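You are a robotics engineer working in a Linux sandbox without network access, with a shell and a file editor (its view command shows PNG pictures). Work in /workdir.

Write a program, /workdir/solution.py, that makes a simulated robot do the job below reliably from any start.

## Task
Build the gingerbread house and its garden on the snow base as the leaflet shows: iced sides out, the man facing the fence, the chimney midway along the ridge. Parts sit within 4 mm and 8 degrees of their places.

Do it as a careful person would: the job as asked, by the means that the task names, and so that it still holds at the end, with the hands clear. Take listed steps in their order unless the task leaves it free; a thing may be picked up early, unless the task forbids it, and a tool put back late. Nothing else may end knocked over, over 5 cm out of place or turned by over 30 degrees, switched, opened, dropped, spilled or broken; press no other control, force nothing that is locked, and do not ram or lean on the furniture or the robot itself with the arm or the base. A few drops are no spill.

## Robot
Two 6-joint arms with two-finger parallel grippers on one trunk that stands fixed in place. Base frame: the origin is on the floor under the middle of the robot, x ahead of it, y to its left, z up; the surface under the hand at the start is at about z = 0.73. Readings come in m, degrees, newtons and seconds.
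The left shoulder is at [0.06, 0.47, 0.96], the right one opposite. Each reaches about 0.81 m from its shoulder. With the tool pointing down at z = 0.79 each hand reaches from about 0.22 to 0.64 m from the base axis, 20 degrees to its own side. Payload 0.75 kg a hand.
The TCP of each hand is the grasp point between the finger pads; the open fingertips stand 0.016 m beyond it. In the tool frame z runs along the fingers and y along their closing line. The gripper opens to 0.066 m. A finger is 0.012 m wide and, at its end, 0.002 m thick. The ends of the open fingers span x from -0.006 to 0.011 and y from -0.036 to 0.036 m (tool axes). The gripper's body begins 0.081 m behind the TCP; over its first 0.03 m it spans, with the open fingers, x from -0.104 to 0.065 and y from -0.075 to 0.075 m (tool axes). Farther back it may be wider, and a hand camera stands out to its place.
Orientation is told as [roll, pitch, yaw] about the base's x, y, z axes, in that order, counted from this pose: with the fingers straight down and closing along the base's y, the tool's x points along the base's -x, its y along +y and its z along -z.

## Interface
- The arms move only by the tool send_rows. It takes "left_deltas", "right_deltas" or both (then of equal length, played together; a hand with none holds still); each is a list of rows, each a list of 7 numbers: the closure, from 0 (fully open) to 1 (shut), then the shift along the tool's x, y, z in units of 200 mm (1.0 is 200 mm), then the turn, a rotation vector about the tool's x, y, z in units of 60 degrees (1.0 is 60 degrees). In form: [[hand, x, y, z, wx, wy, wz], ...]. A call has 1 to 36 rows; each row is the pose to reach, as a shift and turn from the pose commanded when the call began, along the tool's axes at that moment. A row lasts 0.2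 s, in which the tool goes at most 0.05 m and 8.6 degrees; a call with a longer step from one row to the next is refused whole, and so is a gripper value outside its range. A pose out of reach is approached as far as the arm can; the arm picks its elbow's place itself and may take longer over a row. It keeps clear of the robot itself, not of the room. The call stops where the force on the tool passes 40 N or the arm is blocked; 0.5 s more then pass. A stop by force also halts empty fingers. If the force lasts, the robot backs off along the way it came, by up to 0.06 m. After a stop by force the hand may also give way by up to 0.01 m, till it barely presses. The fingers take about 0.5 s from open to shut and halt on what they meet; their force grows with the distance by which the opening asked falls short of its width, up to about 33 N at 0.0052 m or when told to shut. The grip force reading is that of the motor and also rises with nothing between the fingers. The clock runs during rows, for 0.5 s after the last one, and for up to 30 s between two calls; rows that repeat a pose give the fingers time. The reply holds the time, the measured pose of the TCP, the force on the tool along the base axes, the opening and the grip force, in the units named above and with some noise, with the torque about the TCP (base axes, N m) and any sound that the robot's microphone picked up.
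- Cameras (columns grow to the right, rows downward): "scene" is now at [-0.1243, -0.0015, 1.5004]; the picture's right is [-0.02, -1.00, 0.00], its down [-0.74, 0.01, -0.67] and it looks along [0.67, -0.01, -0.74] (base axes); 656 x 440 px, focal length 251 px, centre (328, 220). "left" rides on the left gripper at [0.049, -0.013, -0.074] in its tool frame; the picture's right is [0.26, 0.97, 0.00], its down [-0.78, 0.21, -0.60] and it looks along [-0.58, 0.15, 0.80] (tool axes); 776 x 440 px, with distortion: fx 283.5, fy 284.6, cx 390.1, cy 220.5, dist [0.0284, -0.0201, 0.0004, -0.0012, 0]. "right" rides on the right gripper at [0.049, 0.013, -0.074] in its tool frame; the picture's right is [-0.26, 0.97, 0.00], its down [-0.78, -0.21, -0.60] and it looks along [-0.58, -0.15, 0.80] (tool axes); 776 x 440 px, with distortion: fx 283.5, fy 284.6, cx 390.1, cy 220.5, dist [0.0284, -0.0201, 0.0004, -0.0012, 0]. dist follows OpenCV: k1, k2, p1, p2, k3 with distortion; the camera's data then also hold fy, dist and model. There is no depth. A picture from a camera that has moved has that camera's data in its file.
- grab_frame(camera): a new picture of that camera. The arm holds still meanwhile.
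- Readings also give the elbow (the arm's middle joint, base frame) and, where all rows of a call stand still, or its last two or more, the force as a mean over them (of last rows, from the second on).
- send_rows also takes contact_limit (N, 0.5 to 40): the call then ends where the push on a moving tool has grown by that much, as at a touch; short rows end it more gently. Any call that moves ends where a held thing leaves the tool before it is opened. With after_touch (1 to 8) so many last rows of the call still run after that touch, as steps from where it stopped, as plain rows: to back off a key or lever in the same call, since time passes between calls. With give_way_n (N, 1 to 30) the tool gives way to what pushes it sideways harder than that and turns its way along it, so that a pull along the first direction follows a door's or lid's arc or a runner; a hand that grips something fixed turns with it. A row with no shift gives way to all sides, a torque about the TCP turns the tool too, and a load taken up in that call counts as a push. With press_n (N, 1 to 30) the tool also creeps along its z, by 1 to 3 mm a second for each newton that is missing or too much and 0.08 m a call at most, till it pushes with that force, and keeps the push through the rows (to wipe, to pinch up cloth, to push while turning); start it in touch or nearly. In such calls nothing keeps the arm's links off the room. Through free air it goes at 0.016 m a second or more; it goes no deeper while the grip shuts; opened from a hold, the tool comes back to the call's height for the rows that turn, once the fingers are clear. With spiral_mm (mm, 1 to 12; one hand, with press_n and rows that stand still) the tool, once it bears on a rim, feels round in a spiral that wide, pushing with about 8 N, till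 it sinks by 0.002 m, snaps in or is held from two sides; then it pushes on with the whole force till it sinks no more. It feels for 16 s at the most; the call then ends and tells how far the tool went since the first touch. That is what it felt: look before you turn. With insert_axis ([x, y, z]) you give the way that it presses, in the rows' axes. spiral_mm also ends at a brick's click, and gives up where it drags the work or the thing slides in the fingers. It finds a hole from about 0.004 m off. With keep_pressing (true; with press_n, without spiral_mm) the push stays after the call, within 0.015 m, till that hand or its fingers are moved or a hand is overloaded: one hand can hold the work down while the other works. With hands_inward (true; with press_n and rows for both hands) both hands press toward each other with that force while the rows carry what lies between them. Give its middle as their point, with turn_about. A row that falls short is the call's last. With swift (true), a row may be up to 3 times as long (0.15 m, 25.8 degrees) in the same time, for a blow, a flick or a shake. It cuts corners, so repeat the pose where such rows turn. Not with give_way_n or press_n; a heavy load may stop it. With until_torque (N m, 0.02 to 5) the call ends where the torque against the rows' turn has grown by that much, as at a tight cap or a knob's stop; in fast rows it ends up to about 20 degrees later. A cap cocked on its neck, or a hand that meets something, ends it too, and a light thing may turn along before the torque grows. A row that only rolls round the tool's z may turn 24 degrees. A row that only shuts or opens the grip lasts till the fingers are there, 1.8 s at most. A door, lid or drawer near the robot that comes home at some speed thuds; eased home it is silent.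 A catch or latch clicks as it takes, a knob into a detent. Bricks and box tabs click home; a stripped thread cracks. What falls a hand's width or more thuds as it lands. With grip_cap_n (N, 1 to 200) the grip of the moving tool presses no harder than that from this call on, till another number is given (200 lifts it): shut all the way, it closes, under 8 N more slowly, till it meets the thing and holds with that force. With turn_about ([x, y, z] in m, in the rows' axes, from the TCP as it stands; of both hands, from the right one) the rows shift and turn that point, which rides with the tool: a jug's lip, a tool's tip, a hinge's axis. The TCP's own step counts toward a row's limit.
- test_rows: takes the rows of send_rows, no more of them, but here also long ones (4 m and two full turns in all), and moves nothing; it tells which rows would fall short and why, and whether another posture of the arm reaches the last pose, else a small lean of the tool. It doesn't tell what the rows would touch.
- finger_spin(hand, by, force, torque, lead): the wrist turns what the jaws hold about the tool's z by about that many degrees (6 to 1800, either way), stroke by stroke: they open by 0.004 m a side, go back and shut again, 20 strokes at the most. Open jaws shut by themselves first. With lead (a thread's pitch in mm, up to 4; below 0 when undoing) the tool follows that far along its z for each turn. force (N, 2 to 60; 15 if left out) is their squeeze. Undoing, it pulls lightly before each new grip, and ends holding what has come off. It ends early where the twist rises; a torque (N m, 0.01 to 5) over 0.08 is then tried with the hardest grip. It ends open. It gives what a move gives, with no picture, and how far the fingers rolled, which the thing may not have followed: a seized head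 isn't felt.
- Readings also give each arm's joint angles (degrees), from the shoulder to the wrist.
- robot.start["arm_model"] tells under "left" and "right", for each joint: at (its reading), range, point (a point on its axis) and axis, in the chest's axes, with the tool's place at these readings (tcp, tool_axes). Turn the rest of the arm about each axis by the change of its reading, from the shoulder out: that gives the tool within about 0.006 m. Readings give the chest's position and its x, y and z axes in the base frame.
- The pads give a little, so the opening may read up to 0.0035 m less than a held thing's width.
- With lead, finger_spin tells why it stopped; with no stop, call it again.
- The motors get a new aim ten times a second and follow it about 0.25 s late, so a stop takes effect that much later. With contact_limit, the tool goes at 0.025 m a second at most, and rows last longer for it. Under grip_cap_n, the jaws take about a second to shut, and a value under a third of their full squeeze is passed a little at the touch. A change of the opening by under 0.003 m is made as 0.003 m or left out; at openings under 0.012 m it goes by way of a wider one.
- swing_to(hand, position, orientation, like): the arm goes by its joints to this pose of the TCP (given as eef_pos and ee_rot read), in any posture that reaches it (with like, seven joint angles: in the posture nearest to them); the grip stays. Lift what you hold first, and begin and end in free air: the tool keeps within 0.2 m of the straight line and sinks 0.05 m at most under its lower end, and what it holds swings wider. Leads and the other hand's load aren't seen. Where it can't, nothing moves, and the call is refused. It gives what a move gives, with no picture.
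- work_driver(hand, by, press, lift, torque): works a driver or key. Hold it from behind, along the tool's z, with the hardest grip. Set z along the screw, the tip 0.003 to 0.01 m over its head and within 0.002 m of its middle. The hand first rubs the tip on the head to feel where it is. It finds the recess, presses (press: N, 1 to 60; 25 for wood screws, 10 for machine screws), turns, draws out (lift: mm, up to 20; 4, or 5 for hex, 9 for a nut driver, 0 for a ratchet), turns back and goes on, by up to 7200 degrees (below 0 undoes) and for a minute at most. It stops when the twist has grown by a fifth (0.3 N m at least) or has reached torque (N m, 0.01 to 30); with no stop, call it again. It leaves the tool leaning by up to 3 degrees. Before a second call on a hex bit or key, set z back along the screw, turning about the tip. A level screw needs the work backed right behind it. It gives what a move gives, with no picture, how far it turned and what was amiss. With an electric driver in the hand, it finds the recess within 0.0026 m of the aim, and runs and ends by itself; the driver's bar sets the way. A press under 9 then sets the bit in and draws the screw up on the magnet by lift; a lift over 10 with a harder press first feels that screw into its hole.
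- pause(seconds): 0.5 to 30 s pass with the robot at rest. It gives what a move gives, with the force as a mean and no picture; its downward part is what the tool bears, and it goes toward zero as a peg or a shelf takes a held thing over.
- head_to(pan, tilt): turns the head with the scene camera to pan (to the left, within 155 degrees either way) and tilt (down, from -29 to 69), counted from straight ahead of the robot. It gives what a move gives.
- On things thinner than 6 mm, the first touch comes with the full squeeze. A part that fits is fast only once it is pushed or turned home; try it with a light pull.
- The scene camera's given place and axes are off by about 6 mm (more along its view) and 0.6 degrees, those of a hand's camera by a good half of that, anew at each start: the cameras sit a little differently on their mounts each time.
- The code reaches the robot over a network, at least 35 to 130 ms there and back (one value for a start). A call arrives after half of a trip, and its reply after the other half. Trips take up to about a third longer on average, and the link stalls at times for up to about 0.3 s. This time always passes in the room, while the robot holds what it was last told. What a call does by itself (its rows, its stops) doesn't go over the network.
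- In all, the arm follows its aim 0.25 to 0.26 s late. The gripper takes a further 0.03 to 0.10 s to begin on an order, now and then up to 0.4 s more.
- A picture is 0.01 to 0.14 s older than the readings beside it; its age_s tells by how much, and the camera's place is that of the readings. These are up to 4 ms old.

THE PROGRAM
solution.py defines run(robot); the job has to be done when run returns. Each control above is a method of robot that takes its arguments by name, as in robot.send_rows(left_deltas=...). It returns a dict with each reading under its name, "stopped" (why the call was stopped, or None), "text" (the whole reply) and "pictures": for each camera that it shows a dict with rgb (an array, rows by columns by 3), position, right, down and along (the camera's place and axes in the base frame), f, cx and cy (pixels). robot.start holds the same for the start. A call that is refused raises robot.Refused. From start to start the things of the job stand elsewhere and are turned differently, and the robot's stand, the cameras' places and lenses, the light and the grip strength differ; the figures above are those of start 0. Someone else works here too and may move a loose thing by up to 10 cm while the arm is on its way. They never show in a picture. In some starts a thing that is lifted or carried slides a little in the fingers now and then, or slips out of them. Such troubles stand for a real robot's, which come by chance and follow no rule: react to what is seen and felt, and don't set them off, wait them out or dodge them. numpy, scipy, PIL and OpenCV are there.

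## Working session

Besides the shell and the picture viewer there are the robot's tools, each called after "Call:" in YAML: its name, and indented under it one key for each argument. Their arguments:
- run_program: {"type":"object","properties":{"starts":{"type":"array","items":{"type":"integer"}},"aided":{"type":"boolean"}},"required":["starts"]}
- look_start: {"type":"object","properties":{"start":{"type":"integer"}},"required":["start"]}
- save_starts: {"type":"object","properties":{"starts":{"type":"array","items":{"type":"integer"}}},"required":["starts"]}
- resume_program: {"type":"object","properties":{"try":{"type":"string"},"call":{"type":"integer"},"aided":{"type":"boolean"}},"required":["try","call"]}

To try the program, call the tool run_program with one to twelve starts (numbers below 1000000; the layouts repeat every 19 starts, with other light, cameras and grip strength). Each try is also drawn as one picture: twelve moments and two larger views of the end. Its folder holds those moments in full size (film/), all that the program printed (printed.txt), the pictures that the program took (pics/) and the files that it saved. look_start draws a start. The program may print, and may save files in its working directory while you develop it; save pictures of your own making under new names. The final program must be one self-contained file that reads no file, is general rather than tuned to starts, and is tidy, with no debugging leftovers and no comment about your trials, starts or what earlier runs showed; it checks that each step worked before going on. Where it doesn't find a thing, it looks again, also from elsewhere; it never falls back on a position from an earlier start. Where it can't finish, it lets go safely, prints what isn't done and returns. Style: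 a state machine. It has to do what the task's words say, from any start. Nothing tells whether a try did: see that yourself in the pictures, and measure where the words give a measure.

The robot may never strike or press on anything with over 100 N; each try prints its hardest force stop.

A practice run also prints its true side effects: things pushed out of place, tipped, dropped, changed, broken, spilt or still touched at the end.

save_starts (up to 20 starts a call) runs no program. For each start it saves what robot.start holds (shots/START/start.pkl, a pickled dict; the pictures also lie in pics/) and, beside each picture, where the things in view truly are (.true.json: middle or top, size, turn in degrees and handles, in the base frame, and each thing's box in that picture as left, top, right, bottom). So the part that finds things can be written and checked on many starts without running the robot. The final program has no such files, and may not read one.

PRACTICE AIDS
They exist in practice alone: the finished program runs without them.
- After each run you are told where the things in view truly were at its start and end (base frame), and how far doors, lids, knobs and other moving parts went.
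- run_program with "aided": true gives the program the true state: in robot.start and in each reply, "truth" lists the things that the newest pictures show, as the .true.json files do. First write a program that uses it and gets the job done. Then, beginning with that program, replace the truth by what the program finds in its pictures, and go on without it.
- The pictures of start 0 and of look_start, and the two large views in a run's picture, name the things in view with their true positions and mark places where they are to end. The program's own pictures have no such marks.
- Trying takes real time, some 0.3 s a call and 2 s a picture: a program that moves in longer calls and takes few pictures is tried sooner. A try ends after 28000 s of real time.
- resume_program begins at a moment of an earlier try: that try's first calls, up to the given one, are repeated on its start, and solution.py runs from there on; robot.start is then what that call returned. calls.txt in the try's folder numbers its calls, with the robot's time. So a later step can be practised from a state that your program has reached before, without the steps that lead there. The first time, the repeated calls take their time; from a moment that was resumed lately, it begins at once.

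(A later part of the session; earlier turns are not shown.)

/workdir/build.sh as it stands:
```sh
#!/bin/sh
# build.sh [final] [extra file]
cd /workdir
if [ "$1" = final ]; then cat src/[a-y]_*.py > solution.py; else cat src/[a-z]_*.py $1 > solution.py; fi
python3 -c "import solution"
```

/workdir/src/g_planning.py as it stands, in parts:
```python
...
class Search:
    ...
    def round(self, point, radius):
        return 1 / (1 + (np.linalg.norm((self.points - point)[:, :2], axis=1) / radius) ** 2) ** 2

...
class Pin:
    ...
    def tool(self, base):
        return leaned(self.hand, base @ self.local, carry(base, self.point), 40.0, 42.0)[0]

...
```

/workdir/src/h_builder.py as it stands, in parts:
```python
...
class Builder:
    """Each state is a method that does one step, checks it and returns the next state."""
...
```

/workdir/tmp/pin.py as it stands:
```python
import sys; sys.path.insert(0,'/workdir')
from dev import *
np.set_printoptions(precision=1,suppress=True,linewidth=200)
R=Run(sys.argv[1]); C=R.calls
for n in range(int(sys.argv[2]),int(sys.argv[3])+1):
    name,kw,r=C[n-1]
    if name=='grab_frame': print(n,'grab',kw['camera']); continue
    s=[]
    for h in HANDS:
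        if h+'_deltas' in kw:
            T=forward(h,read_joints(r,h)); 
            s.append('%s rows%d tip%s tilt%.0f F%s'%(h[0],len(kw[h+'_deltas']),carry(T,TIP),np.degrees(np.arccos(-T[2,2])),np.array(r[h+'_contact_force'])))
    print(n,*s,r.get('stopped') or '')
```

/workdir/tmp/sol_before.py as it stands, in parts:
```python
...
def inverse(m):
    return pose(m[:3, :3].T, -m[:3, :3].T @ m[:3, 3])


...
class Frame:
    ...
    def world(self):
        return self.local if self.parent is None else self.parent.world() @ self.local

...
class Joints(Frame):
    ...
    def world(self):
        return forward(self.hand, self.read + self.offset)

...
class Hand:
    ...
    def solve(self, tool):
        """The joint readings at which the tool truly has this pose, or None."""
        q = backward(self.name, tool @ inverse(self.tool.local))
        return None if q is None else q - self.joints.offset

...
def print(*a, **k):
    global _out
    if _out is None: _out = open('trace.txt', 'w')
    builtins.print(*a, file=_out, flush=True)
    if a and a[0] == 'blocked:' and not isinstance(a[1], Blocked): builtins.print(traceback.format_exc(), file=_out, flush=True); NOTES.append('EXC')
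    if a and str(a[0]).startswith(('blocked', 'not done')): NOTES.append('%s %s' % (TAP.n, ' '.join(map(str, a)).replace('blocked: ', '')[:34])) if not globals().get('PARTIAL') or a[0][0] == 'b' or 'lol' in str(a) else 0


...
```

Call:
run_program:
  starts: [304,305,306,307,308,309,310,311,312,313,314,315]

```text
start 304: the program ran to its end; ended at 2172 s after 1391 calls; force stops 0; side effects: none; picture: runs/056_start304/film.png
truly, at the start (base frame, m): snow base middle [0.443, 0.009, 0.746], turned 50.0 degrees; gingerbread side wall middle [0.357, 0.335, 0.776], turned -90.0 degrees; gingerbread side wall middle [0.409, 0.335, 0.776], turned -90.0 degrees; gingerbread front gable middle [0.617, 0.335, 0.797], turned -90.0 degrees; gingerbread back gable middle [0.565, 0.335, 0.797], turned -90.0 degrees; gingerbread roof panel middle [0.461, 0.335, 0.784], turned -90.0 degrees; gingerbread roof panel middle [0.513, 0.335, 0.784], turned -90.0 degrees; gingerbread chimney middle [0.567, -0.325, 0.773], turned -89.0 degrees; forked tree half middle [0.432, -0.235, 0.771], turned -90.0 degrees; pointed tree half middle [0.497, -0.235, 0.774], turned -90.0 degrees; forked tree half middle [0.432, -0.325, 0.771], turned -90.0 degrees; pointed tree half middle [0.497, -0.325, 0.774], turned -90.0 degrees; gingerbread fence middle [0.367, -0.231, 0.76], turned -90.0 degrees; gingerbread fence middle [0.367, -0.329, 0.76], turned -90.0 degrees; gingerbread man middle [0.562, -0.223, 0.771], turned -90.0 degrees; red lollipop middle [0.603, -0.312, 0.754], turned -153.0 degrees
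truly, at the end (base frame, m): snow base middle [0.425, 0.075, 0.746], turned -47.0 degrees; gingerbread side wall middle [0.481, 0.067, 0.782], turned 43.0 degrees; gingerbread side wall middle [0.42, 0.133, 0.782], turned -137.0 degrees; gingerbread front gable middle [0.421, 0.073, 0.813], turned -47.0 degrees; gingerbread back gable middle [0.479, 0.128, 0.813], turned 133.0 degrees; gingerbread roof panel middle [0.475, 0.074, 0.841], turned 43.0 degrees; gingerbread roof panel middle [0.425, 0.127, 0.841], turned -137.0 degrees; gingerbread chimney middle [0.449, 0.1, 0.89], turned -47.0 degrees; forked tree half middle [0.326, 0.123, 0.776], turned 133.0 degrees; pointed tree half middle [0.499, -0.236, 0.774], turned -90.0 degrees; forked tree half middle [0.435, -0.326, 0.771], turned -90.0 degrees; pointed tree half middle [0.327, 0.125, 0.79], turned 43.0 degrees; gingerbread fence middle [0.369, -0.232, 0.76], turned -90.0 degrees; gingerbread fence middle [0.37, -0.33, 0.76], turned -90.0 degrees; gingerbread man middle [0.363, 0.067, 0.777], turned -48.0 degrees; red lollipop middle [0.605, -0.313, 0.754], turned -153.0 degrees
blocked: the finger tips miss the slot
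blocked: the finger tips miss the slot
blocked: the finger tips miss the slot
blocked: the finger tips miss the slot
blocked: the finger tips miss the slot
blocked: the finger tips miss the slot
blocked: the finger tips miss the slot
blocked: the finger tips miss the slot
blocked: the finger tips miss the slot
blocked: the finger tips miss the slot
blocked: the finger tips miss the slot
blocked: the finger tips miss the slot
blocked: the finger tips miss the slot
blocked: the finger tips miss the slot
blocked: the finger tips miss the slot
blocked: the finger tips miss the slot
blocked: stopped in row 5 (right hand): the force on the tool changed by as much as was asked; the commanded pose now lies on the row's line, as far along as the tool got
blocked: the finger tips met something
blocked: the finger tips met something
blocked: stopped in row 2 (right hand): the force on the tool changed by as much as was asked; the commanded pose now lies on the row's line, as far along as the tool got
blocked: the finger tips met something
blocked: the finger tips met something
blocked: the finger tips met something
blocked: the finger tips met something
blocked: the finger tips met something
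blocked: the finger tips met something
blocked: the finger tips met something
blocked: the finger tips met something
blocked: the finger tips met something
blocked: the finger tips met something
blocked: the finger tips met something
not done: right forked tree half
not done: right pointed tree half
not done: right lollipop
not done: left lollipop
not done: left fence
not done: right fence

start 305: the program ran to its end; ended at 1571 s after 1094 calls; force stops 0; side effects: none; picture: runs/056_start305/film.png
truly, at the start (base frame, m): snow base middle [0.52, 0.006, 0.746], turned -64.0 degrees; gingerbread side wall middle [0.407, 0.335, 0.776], turned -90.0 degrees; gingerbread side wall middle [0.459, 0.335, 0.776], turned -90.0 degrees; gingerbread front gable middle [0.667, 0.335, 0.797], turned -90.0 degrees; gingerbread back gable middle [0.615, 0.335, 0.797], turned -90.0 degrees; gingerbread roof panel middle [0.511, 0.335, 0.784], turned -90.0 degrees; gingerbread roof panel middle [0.563, 0.335, 0.784], turned -90.0 degrees; gingerbread chimney middle [0.617, -0.325, 0.773], turned -90.0 degrees; forked tree half middle [0.482, -0.235, 0.771], turned -90.0 degrees; pointed tree half middle [0.547, -0.235, 0.774], turned -90.0 degrees; forked tree half middle [0.482, -0.325, 0.771], turned -90.0 degrees; pointed tree half middle [0.547, -0.325, 0.774], turned -90.0 degrees; gingerbread fence middle [0.417, -0.231, 0.76], turned -90.0 degrees; gingerbread fence middle [0.417, -0.329, 0.76], turned -90.0 degrees; gingerbread man middle [0.612, -0.223, 0.771], turned -90.0 degrees; red lollipop middle [0.689, -0.209, 0.741], turned 91.0 degrees
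truly, at the end (base frame, m): snow base middle [0.45, -0.001, 0.746], turned -39.0 degrees; gingerbread side wall middle [0.437, 0.055, 0.782], turned -129.0 degrees; gingerbread side wall middle [0.506, -0.002, 0.782], turned 51.0 degrees; gingerbread front gable middle [0.446, -0.004, 0.813], turned -39.0 degrees; gingerbread back gable middle [0.497, 0.058, 0.813], turned 141.0 degrees; gingerbread roof panel middle [0.444, 0.051, 0.841], turned -129.0 degrees; gingerbread roof panel middle [0.499, 0.004, 0.841], turned 51.0 degrees; gingerbread chimney middle [0.472, 0.028, 0.89], turned -39.0 degrees; forked tree half middle [0.346, 0.034, 0.776], turned 140.0 degrees; pointed tree half middle [0.502, -0.096, 0.79], turned 50.0 degrees; forked tree half middle [0.503, -0.096, 0.776], turned -40.0 degrees; pointed tree half middle [0.346, 0.034, 0.79], turned -130.0 degrees; gingerbread fence middle [0.347, -0.038, 0.765], turned -39.0 degrees; gingerbread fence middle [0.432, -0.11, 0.765], turned -39.0 degrees; gingerbread man middle [0.388, -0.018, 0.777], turned -39.0 degrees; red lollipop middle [0.577, -0.015, 0.777], turned -103.0 degrees

start 306: the program ran to its end; ended at 1078 s after 681 calls; force stops 0; side effects: none; picture: runs/056_start306/film.png
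truly, at the start (base frame, m): snow base middle [0.449, -0.002, 0.746], turned -117.0 degrees; gingerbread side wall middle [0.357, 0.335, 0.776], turned -90.0 degrees; gingerbread side wall middle [0.409, 0.335, 0.776], turned -90.0 degrees; gingerbread front gable middle [0.617, 0.335, 0.797], turned -90.0 degrees; gingerbread back gable middle [0.565, 0.335, 0.797], turned -90.0 degrees; gingerbread roof panel middle [0.461, 0.335, 0.784], turned -90.0 degrees; gingerbread roof panel middle [0.513, 0.335, 0.784], turned -90.0 degrees; gingerbread chimney middle [0.567, -0.325, 0.773], turned -90.0 degrees; forked tree half middle [0.432, -0.235, 0.771], turned -90.0 degrees; pointed tree half middle [0.497, -0.235, 0.774], turned -90.0 degrees; forked tree half middle [0.432, -0.325, 0.771], turned -90.0 degrees; pointed tree half middle [0.497, -0.325, 0.774], turned -90.0 degrees; gingerbread fence middle [0.367, -0.231, 0.76], turned -90.0 degrees; gingerbread fence middle [0.367, -0.329, 0.76], turned -90.0 degrees; gingerbread man middle [0.562, -0.223, 0.771], turned -90.0 degrees; red lollipop middle [0.629, -0.315, 0.772], turned -90.0 degrees
truly, at the end (base frame, m): snow base middle [0.426, 0.003, 0.746], turned -39.0 degrees; gingerbread side wall middle [0.483, 0.002, 0.782], turned 51.0 degrees; gingerbread side wall middle [0.413, 0.059, 0.782], turned -129.0 degrees; gingerbread front gable middle [0.423, 0.0, 0.813], turned -39.0 degrees; gingerbread back gable middle [0.474, 0.062, 0.813], turned 141.0 degrees; gingerbread roof panel middle [0.476, 0.008, 0.841], turned 51.0 degrees; gingerbread roof panel middle [0.42, 0.054, 0.841], turned -129.0 degrees; gingerbread chimney middle [0.448, 0.031, 0.89], turned -39.0 degrees; forked tree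 half middle [0.322, 0.036, 0.776], turned -39.0 degrees; pointed tree half middle [0.322, 0.036, 0.79], turned -129.0 degrees; forked tree half middle [0.481, -0.092, 0.776], turned 141.0 degrees; pointed tree half middle [0.482, -0.092, 0.79], turned -129.0 degrees; gingerbread fence middle [0.323, -0.035, 0.765], turned -39.0 degrees; gingerbread fence middle [0.41, -0.106, 0.765], turned -39.0 degrees; gingerbread man middle [0.365, -0.014, 0.777], turned -39.0 degrees; red lollipop middle [0.554, -0.01, 0.777], turned -21.0 degrees

start 307: the program ran to its end; ended at 1595 s after 1051 calls; force stops 0; side effects: none; picture: runs/056_start307/film.png
truly, at the start (base frame, m): snow base middle [0.546, 0.036, 0.746], turned 90.0 degrees; gingerbread side wall middle [0.409, 0.327, 0.776], turned -90.0 degrees; gingerbread side wall middle [0.461, 0.327, 0.776], turned -90.0 degrees; gingerbread front gable middle [0.669, 0.327, 0.797], turned -90.0 degrees; gingerbread back gable middle [0.617, 0.327, 0.797], turned -90.0 degrees; gingerbread roof panel middle [0.513, 0.327, 0.784], turned -90.0 degrees; gingerbread roof panel middle [0.565, 0.327, 0.784], turned -90.0 degrees; gingerbread chimney middle [0.617, -0.333, 0.773], turned -90.0 degrees; forked tree half middle [0.482, -0.243, 0.771], turned -90.0 degrees; pointed tree half middle [0.547, -0.243, 0.774], turned -90.0 degrees; forked tree half middle [0.482, -0.333, 0.771], turned -90.0 degrees; pointed tree half middle [0.547, -0.333, 0.774], turned -90.0 degrees; gingerbread fence middle [0.417, -0.239, 0.76], turned -90.0 degrees; gingerbread fence middle [0.417, -0.337, 0.76], turned -90.0 degrees; gingerbread man middle [0.612, -0.231, 0.771], turned -90.0 degrees; red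 lollipop middle [0.678, -0.157, 0.749], turned 110.0 degrees
truly, at the end (base frame, m): snow base middle [0.451, 0.004, 0.746], turned -39.0 degrees; gingerbread side wall middle [0.437, 0.06, 0.782], turned -129.0 degrees; gingerbread side wall middle [0.508, 0.004, 0.782], turned 51.0 degrees; gingerbread front gable middle [0.447, 0.001, 0.813], turned -39.0 degrees; gingerbread back gable middle [0.497, 0.064, 0.813], turned 141.0 degrees; gingerbread roof panel middle [0.444, 0.056, 0.841], turned -129.0 degrees; gingerbread roof panel middle [0.5, 0.009, 0.841], turned 51.0 degrees; gingerbread chimney middle [0.472, 0.033, 0.89], turned -39.0 degrees; forked tree half middle [0.506, -0.091, 0.776], turned -39.0 degrees; pointed tree half middle [0.506, -0.091, 0.79], turned -128.0 degrees; forked tree half middle [0.346, 0.036, 0.776], turned 142.0 degrees; pointed tree half middle [0.346, 0.035, 0.79], turned -129.0 degrees; gingerbread fence middle [0.435, -0.105, 0.765], turned -39.0 degrees; gingerbread fence middle [0.348, -0.036, 0.765], turned -39.0 degrees; gingerbread man middle [0.39, -0.014, 0.777], turned -36.0 degrees; red lollipop middle [0.579, -0.008, 0.777], turned -94.0 degrees

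start 308: the program ran to its end; ended at 1433 s after 951 calls; force stops 0; side effects: none; picture: runs/056_start308/film.png
truly, at the start (base frame, m): snow base middle [0.471, 0.028, 0.746], turned -131.0 degrees; gingerbread side wall middle [0.407, 0.335, 0.776], turned -90.0 degrees; gingerbread side wall middle [0.459, 0.335, 0.776], turned -90.0 degrees; gingerbread front gable middle [0.667, 0.335, 0.797], turned -90.0 degrees; gingerbread back gable middle [0.615, 0.335, 0.797], turned -90.0 degrees; gingerbread roof panel middle [0.511, 0.335, 0.784], turned -90.0 degrees; gingerbread roof panel middle [0.563, 0.335, 0.784], turned -90.0 degrees; gingerbread chimney middle [0.617, -0.325, 0.773], turned -90.0 degrees; forked tree half middle [0.482, -0.235, 0.771], turned -90.0 degrees; pointed tree half middle [0.547, -0.235, 0.774], turned -90.0 degrees; forked tree half middle [0.482, -0.325, 0.771], turned -90.0 degrees; pointed tree half middle [0.547, -0.325, 0.774], turned -90.0 degrees; gingerbread fence middle [0.417, -0.231, 0.76], turned -90.0 degrees; gingerbread fence middle [0.417, -0.329, 0.76], turned -90.0 degrees; gingerbread man middle [0.612, -0.223, 0.771], turned -90.0 degrees; red lollipop middle [0.679, -0.315, 0.772], turned -90.0 degrees
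truly, at the end (base frame, m): snow base middle [0.449, 0.008, 0.746], turned -39.0 degrees; gingerbread side wall middle [0.506, 0.008, 0.782], turned 51.0 degrees; gingerbread side wall middle [0.436, 0.065, 0.782], turned -129.0 degrees; gingerbread front gable middle [0.445, 0.006, 0.813], turned -39.0 degrees; gingerbread back gable middle [0.496, 0.068, 0.813], turned 141.0 degrees; gingerbread roof panel middle [0.443, 0.06, 0.841], turned -129.0 degrees; gingerbread roof panel middle [0.498, 0.013, 0.841], turned 51.0 degrees; gingerbread chimney middle [0.47, 0.036, 0.89], turned -39.0 degrees; forked tree half middle [0.344, 0.042, 0.776], turned 141.0 degrees; pointed tree half middle [0.504, -0.086, 0.79], turned -130.0 degrees; forked tree half middle [0.503, -0.087, 0.776], turned 141.0 degrees; pointed tree half middle [0.344, 0.043, 0.79], turned -129.0 degrees; gingerbread fence middle [0.345, -0.03, 0.765], turned -39.0 degrees; gingerbread fence middle [0.432, -0.101, 0.765], turned -39.0 degrees; gingerbread man middle [0.388, -0.009, 0.777], turned -39.0 degrees; red lollipop middle [0.577, -0.005, 0.777], turned -99.0 degrees

start 309: the program ran to its end; ended at 1314 s after 902 calls; force stops 0; side effects: none; picture: runs/056_start309/film.png
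truly, at the start (base frame, m): snow base middle [0.412, -0.055, 0.746], turned 6.0 degrees; gingerbread side wall middle [0.357, 0.335, 0.776], turned -90.0 degrees; gingerbread side wall middle [0.409, 0.335, 0.776], turned -90.0 degrees; gingerbread front gable middle [0.617, 0.335, 0.797], turned -90.0 degrees; gingerbread back gable middle [0.565, 0.335, 0.797], turned -90.0 degrees; gingerbread roof panel middle [0.461, 0.335, 0.784], turned -90.0 degrees; gingerbread roof panel middle [0.513, 0.335, 0.784], turned -90.0 degrees; gingerbread chimney middle [0.567, -0.325, 0.773], turned -90.0 degrees; forked tree half middle [0.432, -0.235, 0.771], turned -90.0 degrees; pointed tree half middle [0.497, -0.235, 0.774], turned -90.0 degrees; forked tree half middle [0.432, -0.325, 0.771], turned -90.0 degrees; pointed tree half middle [0.497, -0.325, 0.774], turned -90.0 degrees; gingerbread fence middle [0.367, -0.231, 0.76], turned -90.0 degrees; gingerbread fence middle [0.367, -0.329, 0.76], turned -90.0 degrees; gingerbread man middle [0.562, -0.223, 0.771], turned -90.0 degrees; red lollipop middle [0.629, -0.315, 0.772], turned -90.0 degrees
truly, at the end (base frame, m): snow base middle [0.423, 0.001, 0.746], turned -40.0 degrees; gingerbread side wall middle [0.411, 0.057, 0.782], turned -131.0 degrees; gingerbread side wall middle [0.48, -0.001, 0.782], turned 49.0 degrees; gingerbread front gable middle [0.419, -0.002, 0.813], turned -41.0 degrees; gingerbread back gable middle [0.471, 0.059, 0.813], turned 139.0 degrees; gingerbread roof panel middle [0.417, 0.051, 0.841], turned -131.0 degrees; gingerbread roof panel middle [0.472, 0.004, 0.841], turned 49.0 degrees; gingerbread chimney middle [0.444, 0.028, 0.89], turned -41.0 degrees; forked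 tree half middle [0.475, -0.096, 0.776], turned 140.0 degrees; pointed tree half middle [0.476, -0.096, 0.79], turned -130.0 degrees; forked tree half middle [0.32, 0.037, 0.776], turned -40.0 degrees; pointed tree half middle [0.32, 0.037, 0.79], turned -130.0 degrees; gingerbread fence middle [0.405, -0.108, 0.765], turned -40.0 degrees; gingerbread fence middle [0.319, -0.035, 0.765], turned -40.0 degrees; gingerbread man middle [0.362, -0.015, 0.777], turned -41.0 degrees; red lollipop middle [0.55, -0.013, 0.777], turned -82.0 degrees

start 310: the program ran to its end; ended at 1327 s after 833 calls; force stops 0; side effects: none; picture: runs/056_start310/film.png
truly, at the start (base frame, m): snow base middle [0.371, 0.117, 0.746], turned -88.0 degrees; gingerbread side wall middle [0.357, 0.335, 0.776], turned -90.0 degrees; gingerbread side wall middle [0.409, 0.335, 0.776], turned -90.0 degrees; gingerbread front gable middle [0.617, 0.335, 0.797], turned -90.0 degrees; gingerbread back gable middle [0.565, 0.335, 0.797], turned -90.0 degrees; gingerbread roof panel middle [0.461, 0.335, 0.784], turned -90.0 degrees; gingerbread roof panel middle [0.513, 0.335, 0.784], turned -90.0 degrees; gingerbread chimney middle [0.567, -0.325, 0.773], turned -90.0 degrees; forked tree half middle [0.432, -0.235, 0.771], turned -90.0 degrees; pointed tree half middle [0.497, -0.235, 0.774], turned -90.0 degrees; forked tree half middle [0.432, -0.325, 0.771], turned -90.0 degrees; pointed tree half middle [0.497, -0.325, 0.774], turned -90.0 degrees; gingerbread fence middle [0.367, -0.231, 0.76], turned -90.0 degrees; gingerbread fence middle [0.367, -0.329, 0.76], turned -90.0 degrees; gingerbread man middle [0.562, -0.223, 0.771], turned -90.0 degrees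; red lollipop middle [0.629, -0.315, 0.772], turned -90.0 degrees
truly, at the end (base frame, m): snow base middle [0.429, -0.002, 0.746], turned -39.0 degrees; gingerbread side wall middle [0.416, 0.054, 0.782], turned -129.0 degrees; gingerbread side wall middle [0.486, -0.003, 0.782], turned 51.0 degrees; gingerbread front gable middle [0.425, -0.005, 0.813], turned -39.0 degrees; gingerbread back gable middle [0.476, 0.057, 0.813], turned 141.0 degrees; gingerbread roof panel middle [0.478, 0.002, 0.841], turned 51.0 degrees; gingerbread roof panel middle [0.423, 0.049, 0.841], turned -129.0 degrees; gingerbread chimney middle [0.45, 0.025, 0.89], turned -39.0 degrees; forked tree half middle [0.324, 0.03, 0.776], turned -39.0 degrees; pointed tree half middle [0.483, -0.096, 0.79], turned -129.0 degrees; forked tree half middle [0.483, -0.097, 0.776], turned -39.0 degrees; pointed tree half middle [0.324, 0.031, 0.79], turned -129.0 degrees; gingerbread fence middle [0.326, -0.042, 0.765], turned -39.0 degrees; gingerbread fence middle [0.413, -0.112, 0.765], turned -39.0 degrees; gingerbread man middle [0.368, -0.021, 0.777], turned -39.0 degrees; red lollipop middle [0.557, -0.015, 0.777], turned -22.0 degrees

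start 311: the program ran to its end; ended at 1140 s after 758 calls; force stops 0; side effects: none; picture: runs/056_start311/film.png
truly, at the start (base frame, m): snow base middle [0.4, 0.073, 0.746], turned -50.0 degrees; gingerbread side wall middle [0.257, 0.335, 0.776], turned -90.0 degrees; gingerbread side wall middle [0.309, 0.335, 0.776], turned -90.0 degrees; gingerbread front gable middle [0.517, 0.335, 0.797], turned -90.0 degrees; gingerbread back gable middle [0.465, 0.335, 0.797], turned -90.0 degrees; gingerbread roof panel middle [0.361, 0.335, 0.784], turned -90.0 degrees; gingerbread roof panel middle [0.413, 0.335, 0.784], turned -90.0 degrees; gingerbread chimney middle [0.467, -0.325, 0.773], turned -90.0 degrees; forked tree half middle [0.332, -0.235, 0.771], turned -90.0 degrees; pointed tree half middle [0.397, -0.235, 0.774], turned -90.0 degrees; forked tree half middle [0.332, -0.325, 0.771], turned -90.0 degrees; pointed tree half middle [0.397, -0.325, 0.774], turned -90.0 degrees; gingerbread fence middle [0.267, -0.231, 0.76], turned -90.0 degrees; gingerbread fence middle [0.267, -0.329, 0.76], turned -90.0 degrees; gingerbread man middle [0.462, -0.223, 0.771], turned -90.0 degrees; red lollipop middle [0.529, -0.315, 0.772], turned -90.0 degrees
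truly, at the end (base frame, m): snow base middle [0.43, -0.003, 0.746], turned -40.0 degrees; gingerbread side wall middle [0.417, 0.053, 0.782], turned -130.0 degrees; gingerbread side wall middle [0.487, -0.004, 0.782], turned 50.0 degrees; gingerbread front gable middle [0.426, -0.006, 0.813], turned -40.0 degrees; gingerbread back gable middle [0.477, 0.055, 0.813], turned 140.0 degrees; gingerbread roof panel middle [0.479, 0.001, 0.841], turned 50.0 degrees; gingerbread roof panel middle [0.424, 0.048, 0.841], turned -130.0 degrees; gingerbread chimney middle [0.452, 0.024, 0.89], turned -40.0 degrees; forked tree half middle [0.483, -0.099, 0.776], turned -40.0 degrees; pointed tree half middle [0.483, -0.099, 0.79], turned -130.0 degrees; forked tree half middle [0.326, 0.032, 0.776], turned -40.0 degrees; pointed tree half middle [0.325, 0.032, 0.79], turned 51.0 degrees; gingerbread fence middle [0.327, -0.041, 0.765], turned -40.0 degrees; gingerbread fence middle [0.413, -0.111, 0.765], turned -40.0 degrees; gingerbread man middle [0.37, -0.02, 0.777], turned -40.0 degrees; red lollipop middle [0.559, -0.017, 0.777], turned -174.0 degrees

start 312: the program ran to its end; ended at 1516 s after 1145 calls; force stops 0; side effects: none; picture: runs/056_start312/film.png
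truly, at the start (base frame, m): snow base middle [0.489, 0.014, 0.746], turned -22.0 degrees; gingerbread side wall middle [0.357, 0.335, 0.776], turned -90.0 degrees; gingerbread side wall middle [0.409, 0.335, 0.776], turned -90.0 degrees; gingerbread front gable middle [0.617, 0.335, 0.797], turned -90.0 degrees; gingerbread back gable middle [0.565, 0.335, 0.797], turned -90.0 degrees; gingerbread roof panel middle [0.461, 0.335, 0.784], turned -90.0 degrees; gingerbread roof panel middle [0.513, 0.335, 0.784], turned -90.0 degrees; gingerbread chimney middle [0.567, -0.325, 0.773], turned -90.0 degrees; forked tree half middle [0.432, -0.235, 0.771], turned -90.0 degrees; pointed tree half middle [0.497, -0.235, 0.774], turned -90.0 degrees; forked tree half middle [0.432, -0.325, 0.771], turned -90.0 degrees; pointed tree half middle [0.497, -0.325, 0.774], turned -90.0 degrees; gingerbread fence middle [0.367, -0.231, 0.76], turned -90.0 degrees; gingerbread fence middle [0.367, -0.329, 0.76], turned -90.0 degrees; gingerbread man middle [0.562, -0.223, 0.771], turned -90.0 degrees; red lollipop middle [0.629, -0.315, 0.772], turned -90.0 degrees
truly, at the end (base frame, m): snow base middle [0.428, 0.005, 0.746], turned -38.0 degrees; gingerbread side wall middle [0.414, 0.061, 0.782], turned -128.0 degrees; gingerbread side wall middle [0.485, 0.005, 0.782], turned 52.0 degrees; gingerbread front gable middle [0.424, 0.002, 0.813], turned -38.0 degrees; gingerbread back gable middle [0.474, 0.065, 0.813], turned 142.0 degrees; gingerbread roof panel middle [0.477, 0.011, 0.841], turned 52.0 degrees; gingerbread roof panel middle [0.421, 0.057, 0.841], turned -128.0 degrees; gingerbread chimney middle [0.449, 0.033, 0.89], turned -38.0 degrees; forked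 tree half middle [0.324, 0.037, 0.776], turned 142.0 degrees; pointed tree half middle [0.324, 0.037, 0.79], turned -127.0 degrees; forked tree half middle [0.484, -0.088, 0.776], turned -38.0 degrees; pointed tree half middle [0.484, -0.089, 0.79], turned 52.0 degrees; gingerbread fence middle [0.414, -0.104, 0.765], turned -38.0 degrees; gingerbread fence middle [0.326, -0.036, 0.765], turned -38.0 degrees; gingerbread man middle [0.368, -0.014, 0.777], turned -38.0 degrees; red lollipop middle [0.386, 0.126, 0.777], turned -32.0 degrees

start 313: the program ran to its end; ended at 1414 s after 902 calls; force stops 0; side effects: none; picture: runs/056_start313/film.png
truly, at the start (base frame, m): snow base middle [0.5, 0.067, 0.746], turned 6.0 degrees; gingerbread side wall middle [0.357, 0.335, 0.776], turned -90.0 degrees; gingerbread side wall middle [0.409, 0.335, 0.776], turned -90.0 degrees; gingerbread front gable middle [0.617, 0.335, 0.797], turned -90.0 degrees; gingerbread back gable middle [0.565, 0.335, 0.797], turned -90.0 degrees; gingerbread roof panel middle [0.461, 0.335, 0.784], turned -90.0 degrees; gingerbread roof panel middle [0.513, 0.335, 0.784], turned -90.0 degrees; gingerbread chimney middle [0.567, -0.325, 0.773], turned -90.0 degrees; forked tree half middle [0.432, -0.235, 0.771], turned -90.0 degrees; pointed tree half middle [0.497, -0.235, 0.774], turned -90.0 degrees; forked tree half middle [0.432, -0.325, 0.771], turned -90.0 degrees; pointed tree half middle [0.497, -0.325, 0.774], turned -90.0 degrees; gingerbread fence middle [0.367, -0.231, 0.76], turned -90.0 degrees; gingerbread fence middle [0.367, -0.329, 0.76], turned -90.0 degrees; gingerbread man middle [0.562, -0.223, 0.771], turned -90.0 degrees; red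 lollipop middle [0.649, -0.316, 0.759], turned 101.0 degrees
truly, at the end (base frame, m): snow base middle [0.435, 0.001, 0.746], turned -39.0 degrees; gingerbread side wall middle [0.492, 0.001, 0.782], turned 51.0 degrees; gingerbread side wall middle [0.422, 0.057, 0.782], turned -129.0 degrees; gingerbread front gable middle [0.432, -0.001, 0.813], turned -39.0 degrees; gingerbread back gable middle [0.482, 0.061, 0.813], turned 141.0 degrees; gingerbread roof panel middle [0.429, 0.053, 0.841], turned -129.0 degrees; gingerbread roof panel middle [0.486, 0.007, 0.841], turned 51.0 degrees; gingerbread chimney middle [0.457, 0.03, 0.89], turned -39.0 degrees; forked tree half middle [0.332, 0.034, 0.776], turned 141.0 degrees; pointed tree half middle [0.333, 0.034, 0.79], turned -129.0 degrees; forked tree half middle [0.489, -0.094, 0.776], turned 142.0 degrees; pointed tree half middle [0.488, -0.094, 0.79], turned -128.0 degrees; gingerbread fence middle [0.419, -0.108, 0.765], turned -39.0 degrees; gingerbread fence middle [0.332, -0.037, 0.765], turned -39.0 degrees; gingerbread man middle [0.375, -0.017, 0.777], turned -39.0 degrees; red lollipop middle [0.563, -0.012, 0.777], turned 19.0 degrees

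start 314: the program ran to its end; ended at 1182 s after 780 calls; force stops 0; side effects: none; picture: runs/056_start314/film.png
truly, at the start (base frame, m): snow base middle [0.434, 0.023, 0.746], turned -25.0 degrees; gingerbread side wall middle [0.357, 0.335, 0.776], turned -90.0 degrees; gingerbread side wall middle [0.409, 0.335, 0.776], turned -90.0 degrees; gingerbread front gable middle [0.617, 0.335, 0.797], turned -90.0 degrees; gingerbread back gable middle [0.565, 0.335, 0.797], turned -90.0 degrees; gingerbread roof panel middle [0.461, 0.335, 0.784], turned -90.0 degrees; gingerbread roof panel middle [0.513, 0.335, 0.784], turned -90.0 degrees; gingerbread chimney middle [0.567, -0.325, 0.773], turned -90.0 degrees; forked tree half middle [0.432, -0.235, 0.771], turned -90.0 degrees; pointed tree half middle [0.497, -0.235, 0.774], turned -90.0 degrees; forked tree half middle [0.432, -0.325, 0.771], turned -90.0 degrees; pointed tree half middle [0.497, -0.325, 0.774], turned -90.0 degrees; gingerbread fence middle [0.367, -0.231, 0.76], turned -90.0 degrees; gingerbread fence middle [0.367, -0.329, 0.76], turned -90.0 degrees; gingerbread man middle [0.562, -0.223, 0.771], turned -90.0 degrees; red lollipop middle [0.629, -0.315, 0.772], turned -90.0 degrees
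truly, at the end (base frame, m): snow base middle [0.432, 0.005, 0.746], turned -38.0 degrees; gingerbread side wall middle [0.418, 0.061, 0.782], turned -128.0 degrees; gingerbread side wall middle [0.489, 0.005, 0.782], turned 52.0 degrees; gingerbread front gable middle [0.428, 0.002, 0.813], turned -38.0 degrees; gingerbread back gable middle [0.478, 0.065, 0.813], turned 142.0 degrees; gingerbread roof panel middle [0.481, 0.01, 0.841], turned 52.0 degrees; gingerbread roof panel middle [0.424, 0.055, 0.841], turned -128.0 degrees; gingerbread chimney middle [0.452, 0.032, 0.89], turned -38.0 degrees; forked tree half middle [0.328, 0.037, 0.776], turned 143.0 degrees; pointed tree half middle [0.328, 0.038, 0.79], turned -128.0 degrees; forked tree half middle [0.488, -0.09, 0.776], turned -40.0 degrees; pointed tree half middle [0.489, -0.09, 0.79], turned -128.0 degrees; gingerbread fence middle [0.33, -0.034, 0.765], turned -38.0 degrees; gingerbread fence middle [0.417, -0.104, 0.765], turned -38.0 degrees; gingerbread man middle [0.371, -0.013, 0.777], turned -38.0 degrees; red lollipop middle [0.561, -0.006, 0.777], turned -102.0 degrees

start 315: the program ran to its end; ended at 1172 s after 801 calls; force stops 0; side effects: none; picture: runs/056_start315/film.png
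truly, at the start (base frame, m): snow base middle [0.449, 0.089, 0.746], turned -38.0 degrees; gingerbread side wall middle [0.357, 0.335, 0.776], turned -90.0 degrees; gingerbread side wall middle [0.409, 0.335, 0.776], turned -90.0 degrees; gingerbread front gable middle [0.617, 0.335, 0.797], turned -90.0 degrees; gingerbread back gable middle [0.565, 0.335, 0.797], turned -90.0 degrees; gingerbread roof panel middle [0.461, 0.335, 0.784], turned -90.0 degrees; gingerbread roof panel middle [0.513, 0.335, 0.784], turned -90.0 degrees; gingerbread chimney middle [0.567, -0.325, 0.773], turned -90.0 degrees; forked tree half middle [0.432, -0.235, 0.771], turned -90.0 degrees; pointed tree half middle [0.497, -0.235, 0.774], turned -90.0 degrees; forked tree half middle [0.432, -0.325, 0.771], turned -90.0 degrees; pointed tree half middle [0.497, -0.325, 0.774], turned -90.0 degrees; gingerbread fence middle [0.367, -0.231, 0.76], turned -90.0 degrees; gingerbread fence middle [0.367, -0.329, 0.76], turned -90.0 degrees; gingerbread man middle [0.562, -0.223, 0.771], turned -90.0 degrees; red lollipop middle [0.644, -0.148, 0.741], turned -108.0 degrees
truly, at the end (base frame, m): snow base middle [0.428, 0.004, 0.746], turned -37.0 degrees; gingerbread side wall middle [0.485, 0.005, 0.782], turned 53.0 degrees; gingerbread side wall middle [0.414, 0.059, 0.782], turned -127.0 degrees; gingerbread front gable middle [0.425, 0.001, 0.813], turned -37.0 degrees; gingerbread back gable middle [0.473, 0.065, 0.813], turned 143.0 degrees; gingerbread roof panel middle [0.478, 0.011, 0.841], turned 53.0 degrees; gingerbread roof panel middle [0.42, 0.054, 0.841], turned -127.0 degrees; gingerbread chimney middle [0.449, 0.033, 0.89], turned -37.0 degrees; forked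 tree half middle [0.486, -0.09, 0.776], turned -37.0 degrees; pointed tree half middle [0.324, 0.034, 0.79], turned -127.0 degrees; forked tree half middle [0.323, 0.034, 0.776], turned -37.0 degrees; pointed tree half middle [0.486, -0.089, 0.79], turned -127.0 degrees; gingerbread fence middle [0.326, -0.039, 0.765], turned -37.0 degrees; gingerbread fence middle [0.415, -0.106, 0.765], turned -37.0 degrees; gingerbread man middle [0.368, -0.016, 0.777], turned -37.0 degrees; red lollipop middle [0.556, -0.005, 0.777], turned -132.0 degrees
```

```bash
cd /workdir && cmp solution.py old/final_056.py && echo same; cat fin.py | head -40; ls runs/056_start304; ls runs/056_start304/pics | wc -l; head -c 1200 runs/056_start304/calls.txt; grep -n "grab_frame" runs/056_start304/calls.txt | wc -l
```

```text
same
import sys,glob,re,numpy as np
for d in sorted(glob.glob(f'runs/{sys.argv[1]}_start*')):
    T=open(d+'/trace.txt').read(); worst=[]
    for m in re.finditer(r'FINAL (.*?) \[(.*)\]',T):
        e=np.array(m[2].split(),float)
        if np.linalg.norm(e[:3])<60: worst.append((round(np.linalg.norm(e[:3]),1),m[1][:12],round(max(abs(e[3]),abs(e[4]-45*('roof' in m[1]))),0)))
    r=re.findall(r'    errors (.*)',T); lol=[x[1:] for x in eval(r[-1]) if 'lol' in x[0]] if r else None
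    print(d[9:],'dist',max(worst)[:2],'ang',max((w[2],w[1]) for w in worst),'lol',lol)
calls.txt
film
film.png
pics
printed.txt
solution.py
898
1 4.1 s send_rows
2 7.7 s send_rows
3 8.8 s head_to
4 8.8 s grab_frame
5 15.3 s send_rows
6 15.4 s grab_frame
7 18.6 s send_rows
8 18.7 s grab_frame
9 21.8 s send_rows
10 21.8 s grab_frame
11 26.6 s send_rows
12 29.3 s send_rows
13 29.4 s grab_frame
14 32.4 s send_rows
15 32.4 s grab_frame
16 35.7 s send_rows
17 35.8 s grab_frame
18 40.7 s send_rows
19 49.0 s send_rows
20 49.1 s grab_frame
21 50.3 s send_rows
22 50.3 s grab_frame
23 51.5 s send_rows
24 52.6 s send_rows
25 57.0 s send_rows
26 57.0 s grab_frame
27 58.0 s send_rows
28 58.0 s grab_frame
29 59.6 s send_rows
30 61.4 s send_rows
31 62.6 s send_rows
32 63.8 s send_rows
33 64.9 s send_rows
34 66.1 s send_rows
35 66.8 s send_rows
36 66.9 s grab_frame
37 67.0 s grab_frame
38 69.3 s send_rows
39 69.4 s grab_frame
40 69.4 s grab_frame
41 72.4 s send_rows
42 72.5 s grab_frame
43 72.5 s grab_frame
44 78.2 s send_rows
45 83.8 s send_rows
46 83.8 s grab_frame
47 92.8 s send_rows
48 92.9 s grab_frame
49 93.7 s send_rows
50 93.8 s grab_frame
51 94.8 s send_rows
52 96.4 s send_rows
53 101.4 s send_rows
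54 101.4 s grab_frame
55 102.3 s send_rows
56 102.4 s grab_frame
57 103.5 s send_rows
58 104.2 s send_rows
59 105.8 s send_rows
60 107446
```

View /workdir/runs/056_start304/film.png

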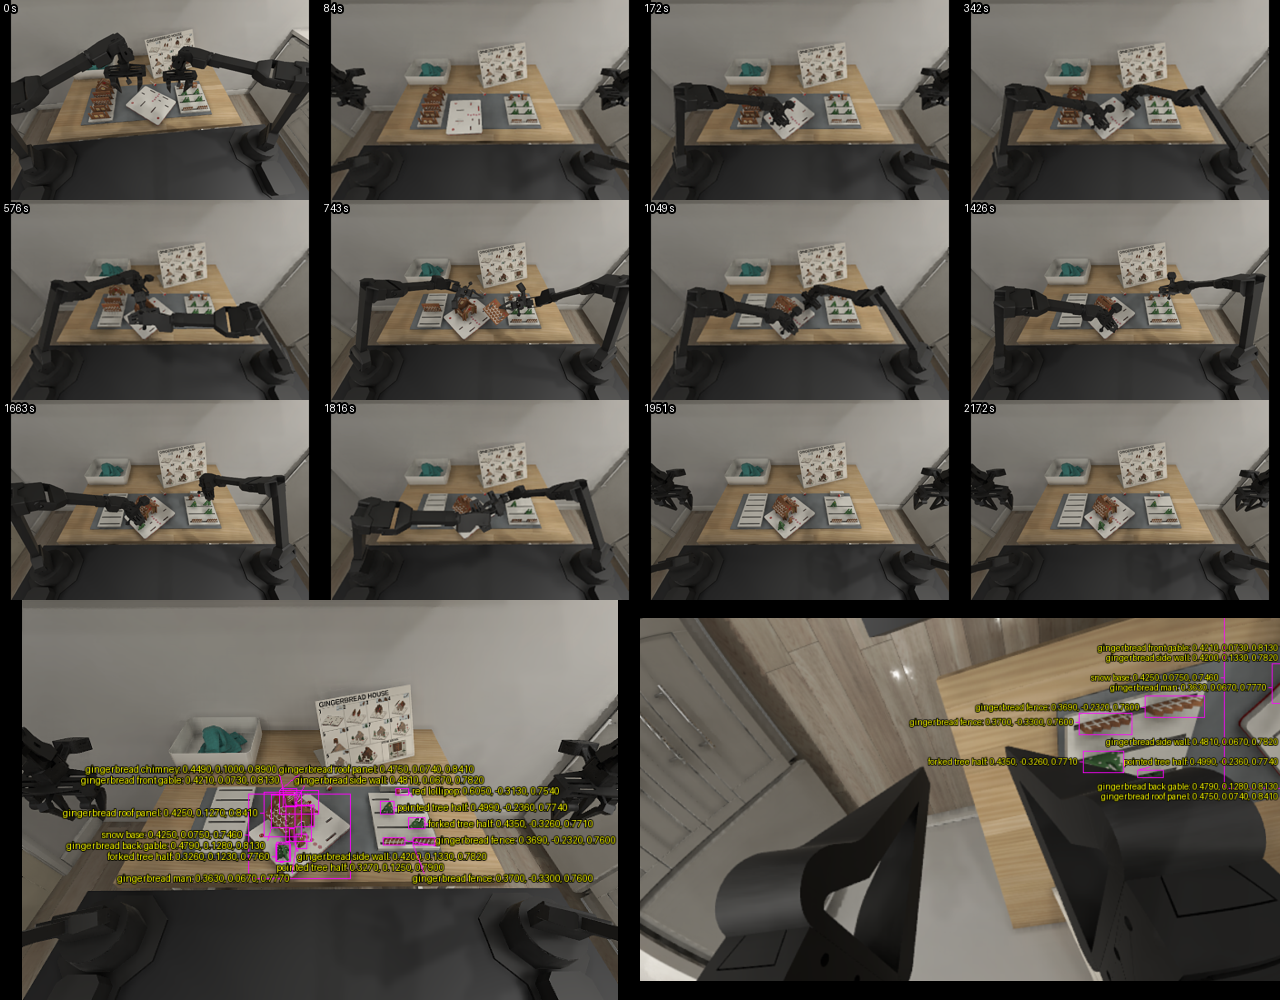

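```bash
cd /workdir && cat > exp/x_slide2.py <<'E'


PARTIAL = True
def dev_setup(b):
    for s in b.spots:
        if s.name != 'left wall': s.tries = s.most_tries
    b.attempts['review'] = 2
    b.attempts[('slide', 'left')] = 4
_set_pin = Builder.set_pin
def _set_pin2(self, pin):
    t = pin.tool(self.world.base.world()); l = (inverse(self.world.base.world()) @ t)[:3, 2] @ pin.slot[:3, :2]
    print('   PIN', TAP.n, pin.hand.name, pin.point[:2], 'lean', np.round(l, 2), 'joints', np.degrees(pin.hand.solve(t)).round())
    try: _set_pin(self, pin)
    finally: print('   SEAT', TAP.n, round(pin.seat, 1))
Builder.set_pin = _set_pin2
E
./build.sh exp/x_slide2.py
```

```text
(no output)
```

Call:
run_program:
  starts: [304]
  aided: true

```text
start 304: the program ran to its end; ended at 320 s after 204 calls; force stops 0; side effects: none; picture: runs/057_start304/film.png
truly, at the start (base frame, m): snow base middle [0.443, 0.009, 0.746], turned 50.0 degrees; gingerbread side wall middle [0.357, 0.335, 0.776], turned -90.0 degrees; gingerbread side wall middle [0.409, 0.335, 0.776], turned -90.0 degrees; gingerbread front gable middle [0.617, 0.335, 0.797], turned -90.0 degrees; gingerbread back gable middle [0.565, 0.335, 0.797], turned -90.0 degrees; gingerbread roof panel middle [0.461, 0.335, 0.784], turned -90.0 degrees; gingerbread roof panel middle [0.513, 0.335, 0.784], turned -90.0 degrees; gingerbread chimney middle [0.567, -0.325, 0.773], turned -89.0 degrees; forked tree half middle [0.432, -0.235, 0.771], turned -90.0 degrees; pointed tree half middle [0.497, -0.235, 0.774], turned -90.0 degrees; forked tree half middle [0.432, -0.325, 0.771], turned -90.0 degrees; pointed tree half middle [0.497, -0.325, 0.774], turned -90.0 degrees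; gingerbread fence middle [0.367, -0.231, 0.76], turned -90.0 degrees; gingerbread fence middle [0.367, -0.329, 0.76], turned -90.0 degrees; gingerbread man middle [0.562, -0.223, 0.771], turned -90.0 degrees; red lollipop middle [0.603, -0.312, 0.754], turned -153.0 degrees
truly, at the end (base frame, m): snow base middle [0.421, 0.076, 0.746], turned -48.0 degrees; gingerbread side wall middle [0.357, 0.335, 0.776], turned -90.0 degrees; gingerbread side wall middle [0.417, 0.133, 0.782], turned -138.0 degrees; gingerbread front gable middle [0.617, 0.335, 0.797], turned -90.0 degrees; gingerbread back gable middle [0.565, 0.335, 0.797], turned -90.0 degrees; gingerbread roof panel middle [0.461, 0.335, 0.784], turned -90.0 degrees; gingerbread roof panel middle [0.513, 0.335, 0.784], turned -90.0 degrees; gingerbread chimney middle [0.567, -0.325, 0.773], turned -89.0 degrees; forked tree half middle [0.432, -0.235, 0.771], turned -90.0 degrees; pointed tree half middle [0.497, -0.235, 0.774], turned -90.0 degrees; forked tree half middle [0.432, -0.325, 0.771], turned -90.0 degrees; pointed tree half middle [0.497, -0.325, 0.774], turned -90.0 degrees; gingerbread fence middle [0.367, -0.231, 0.76], turned -90.0 degrees; gingerbread fence middle [0.367, -0.329, 0.76], turned -90.0 degrees; gingerbread man middle [0.562, -0.223, 0.771], turned -90.0 degrees; red lollipop middle [0.603, -0.312, 0.754], turned -153.0 degrees
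NOTES 99 the finger tips miss the slot; 132 the finger tips miss the slot; 165 the finger tips miss the slot; 203 not done: right lollipop; 203 not done: left lollipop
OFF [] calls 204 t 319.8 real 660 cpu 46
```

```bash
cd /workdir && grep -n "" runs/057_start304/trace.txt | sed -n 16,85p | cut -c1-150 | grep -v nudge; python3 tmp/pin.py 057_start304 72 100 | cut -c1-120
```

```text
16:SLIDE_BASE [left wall] call 18 t=41 real=48 cpu=6
17:      base ok | #20l e47 q0.91 s100 z0.9 d1.5/0.3
18:      base ok | #22l e37 q0.84 s71 z1.9 d0.8/0.1
19:   PIN 22 left [106. -40.] lean [-0.  -0.2] joints [-40.  64.  42.   1.  62. -89.]
21:   SEAT 24 -6.2
22:      base ok | #26r e48 q0.89 s163 z2.8 d5.1/0.3
23:      base ok | #28r e39 q0.76 s144 z1.1 d0.5/0.0
24:   PIN 28 right [-106.  -40.] lean [ 0.3 -0. ] joints [47. 41. 90.  1. 37. -5.]
26:   SEAT 31 -2.8
27:      base ok | #37l e25 q0.76 s64 z2.2 d7.0/7.3 | #38r e27 q0.72 s127 z1.8 d10.0/7.0
28:      base ok | #40l e24 q0.74 s57 z2.1 d2.4/5.4 | #41r e28 q0.72 s133 z1.4 d3.8/5.7
29:      base ok | #43l e28 q0.70 s85 z0.7 d0.3/0.1 | #44r e44 q0.80 s152 z0.9 d0.3/0.1
30:    base [421.7 116.7 751.2  -0.1   0.3   3.5] [([0.421, 0.111, 0.746], 2.0)]
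31:CHOOSE [left wall] call 47 t=85 real=144 cpu=14
32:SLIDE_BASE [left wall] call 47 t=85 real=144 cpu=14
33:      base ok | #49l e42 q0.86 s96 z0.8 d0.9/0.1
34:      base ok | #51l e37 q0.82 s71 z0.8 d0.4/0.1
35:   PIN 51 left [106. -40.] lean [ 0.1 -0.1] joints [-41.  63.  42.   1.  66. -42.]
37:   SEAT 53 -6.5
38:      base ok | #55r e53 q0.93 s122 z0.7 d1.1/0.1
39:      base ok | #57r e54 q0.94 s112 z0.6 d0.3/0.0
40:   PIN 57 right [-68. -95.] lean [0.3 0.2] joints [ 60.  48.  77. -11.  40.  66.]
42:   SEAT 59 -2.3
43:      base ok | #65l e26 q0.75 s58 z1.8 d12.9/9.3 | #66r e48 q0.94 s107 z1.0 d11.1/9.2
44:      base ok | #68l e29 q0.76 s63 z1.4 d7.2/4.3 | #69r e49 q0.94 s103 z1.6 d6.4/4.5
45:      base ok | #71l e40 q0.83 s81 z1.0 d0.5/0.1 | #72r e61 q0.95 s147 z0.5 d0.3/0.0
46:    base [421.1  81.3 751.4  -0.1   0.3 -47.3] [([0.421, 0.077, 0.746], -48.0)]
47:CHOOSE [left wall] call 75 t=130 real=243 cpu=22
48:SLIDE_BASE [left wall] call 75 t=130 real=243 cpu=22
49:      base ok | #77l e33 q0.79 s81 z1.0 d1.3/0.3
50:      base ok | #79l e44 q0.87 s94 z1.4 d0.7/0.1
51:   PIN 79 left [-106.  -40.] lean [0. 0.] joints [-54.  34. 101.   1.  43.  -4.]
53:   SEAT 81 -6.5
54:      base ok | #83r e35 q0.75 s123 z1.2 d1.6/0.1
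55:      base ok | #85r e33 q0.70 s143 z1.1 d0.4/0.1
56:   PIN 85 right [106. -40.] lean [-0.3  0.2] joints [42. 57. 58. 17. 57. 79.]
58:      base ok | #89r e34 q0.70 s145 z0.8 d0.4/0.0
60:      base ok | #92r e27 q0.67 s144 z0.3 d0.9/0.5
62:      base ok | #95r e33 q0.69 s143 z0.5 d0.2/0.0
64:      base ok | #99r e32 q0.68 s147 z0.5 d0.2/0.0
65:   SEAT 99 -0.1
66:blocked: the finger tips miss the slot
67:BACK_OFF [left wall] call 99 t=163 real=331 cpu=29
68:CHOOSE [left wall] call 101 t=168 real=338 cpu=29
69:SLIDE_BASE [left wall] call 101 t=168 real=338 cpu=29
70:      base ok | #105l e38 q0.84 s80 z0.8 d0.8/0.3
71:      base ok | #107l e50 q0.91 s97 z0.7 d0.3/0.1
72:   PIN 107 left [-106.  -40.] lean [0. 0.] joints [-54.  34. 101.   1.  43.  -5.]
74:   SEAT 109 -6.5
75:      base ok | #111r e40 q0.79 s128 z1.0 d1.0/0.2
76:      base ok | #113r e36 q0.72 s143 z0.7 d0.3/0.0
77:   PIN 113 right [106. -40.] lean [-0.3  0.2] joints [42. 58. 57. 17. 57. 79.]
79:      base ok | #118r e36 q0.72 s145 z0.7 d0.3/0.0
81:      base ok | #123r e31 q0.68 s146 z0.7 d0.3/0.0
83:      base ok | #128r e33 q0.69 s146 z0.5 d0.2/0.0
85:      base ok | #132r e29 q0.66 s145 z0.6 d0.3/0.0
72 grab right
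73 r rows26 tip[ 242.  -524.6 1037.5] tilt2 F[ 2.  -0.8  0.6] 
74 l rows24 tip[ 250.2  520.1 1036.5] tilt2 F[1.9 0.5 1.5] 
75 grab scene
76 l rows18 tip[318.3 124.4 793.7] tilt2 F[-1.7  2.8  0.8] 
77 grab left
78 l rows1 tip[318.9 123.9 764.8] tilt2 F[ 0.6 -0.8  1.2] 
79 grab left
80 l rows2 tip[318.7 125.2 755. ] tilt2 F[ 0.3 -0.1  1.1] 
81 l rows3 tip[318.6 124.4 746. ] tilt2 F[-1.3  3.9  4. ] 
82 r rows22 tip[463.5 -33.6 783.7] tilt17 F[-3.4 -4.2  0.7] 
83 grab right
84 r rows1 tip[462.5 -34.  758.4] tilt17 F[0.6 0.  1.8] 
85 grab right
86 r rows2 tip[461.9 -34.1 748.7] tilt17 F[-3.3 -3.   1.5] 
87 r rows5 tip[462.3 -31.4 745.9] tilt18 F[-4.3 -5.2 14.3] 
88 r rows3 tip[461.3 -33.  751.9] tilt17 F[ 4.9  4.8 -2. ] 
89 grab right
90 r rows3 tip[463.  -31.1 746.2] tilt17 F[-2.9 -2.3  5.9] 
91 r rows3 tip[462.6 -32.6 753.8] tilt17 F[ 6.   4.8 -2.6] 
92 grab right
93 r rows5 tip[463.6 -30.4 746.1] tilt18 F[-7.4 -8.5 10.8] 
94 r rows3 tip[463.5 -31.  755.9] tilt17 F[ 4.5  3.3 -2.4] 
95 grab right
96 r rows1 tip[462.2 -32.  750.8] tilt17 F[-1.7 -2.2  1.6] 
97 r rows6 tip[463.5 -30.1 746. ] tilt18 F[-9.1 -7.3 12.7] 
98 r rows3 tip[461.3 -34.2 750.8] tilt17 F[ 2.7  2.7 -2.9] 
99 grab right
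100 l rows8 tip[318.4 122.4 779.6] tilt1 F[ 1.7 -0.4 -2.9] 
```

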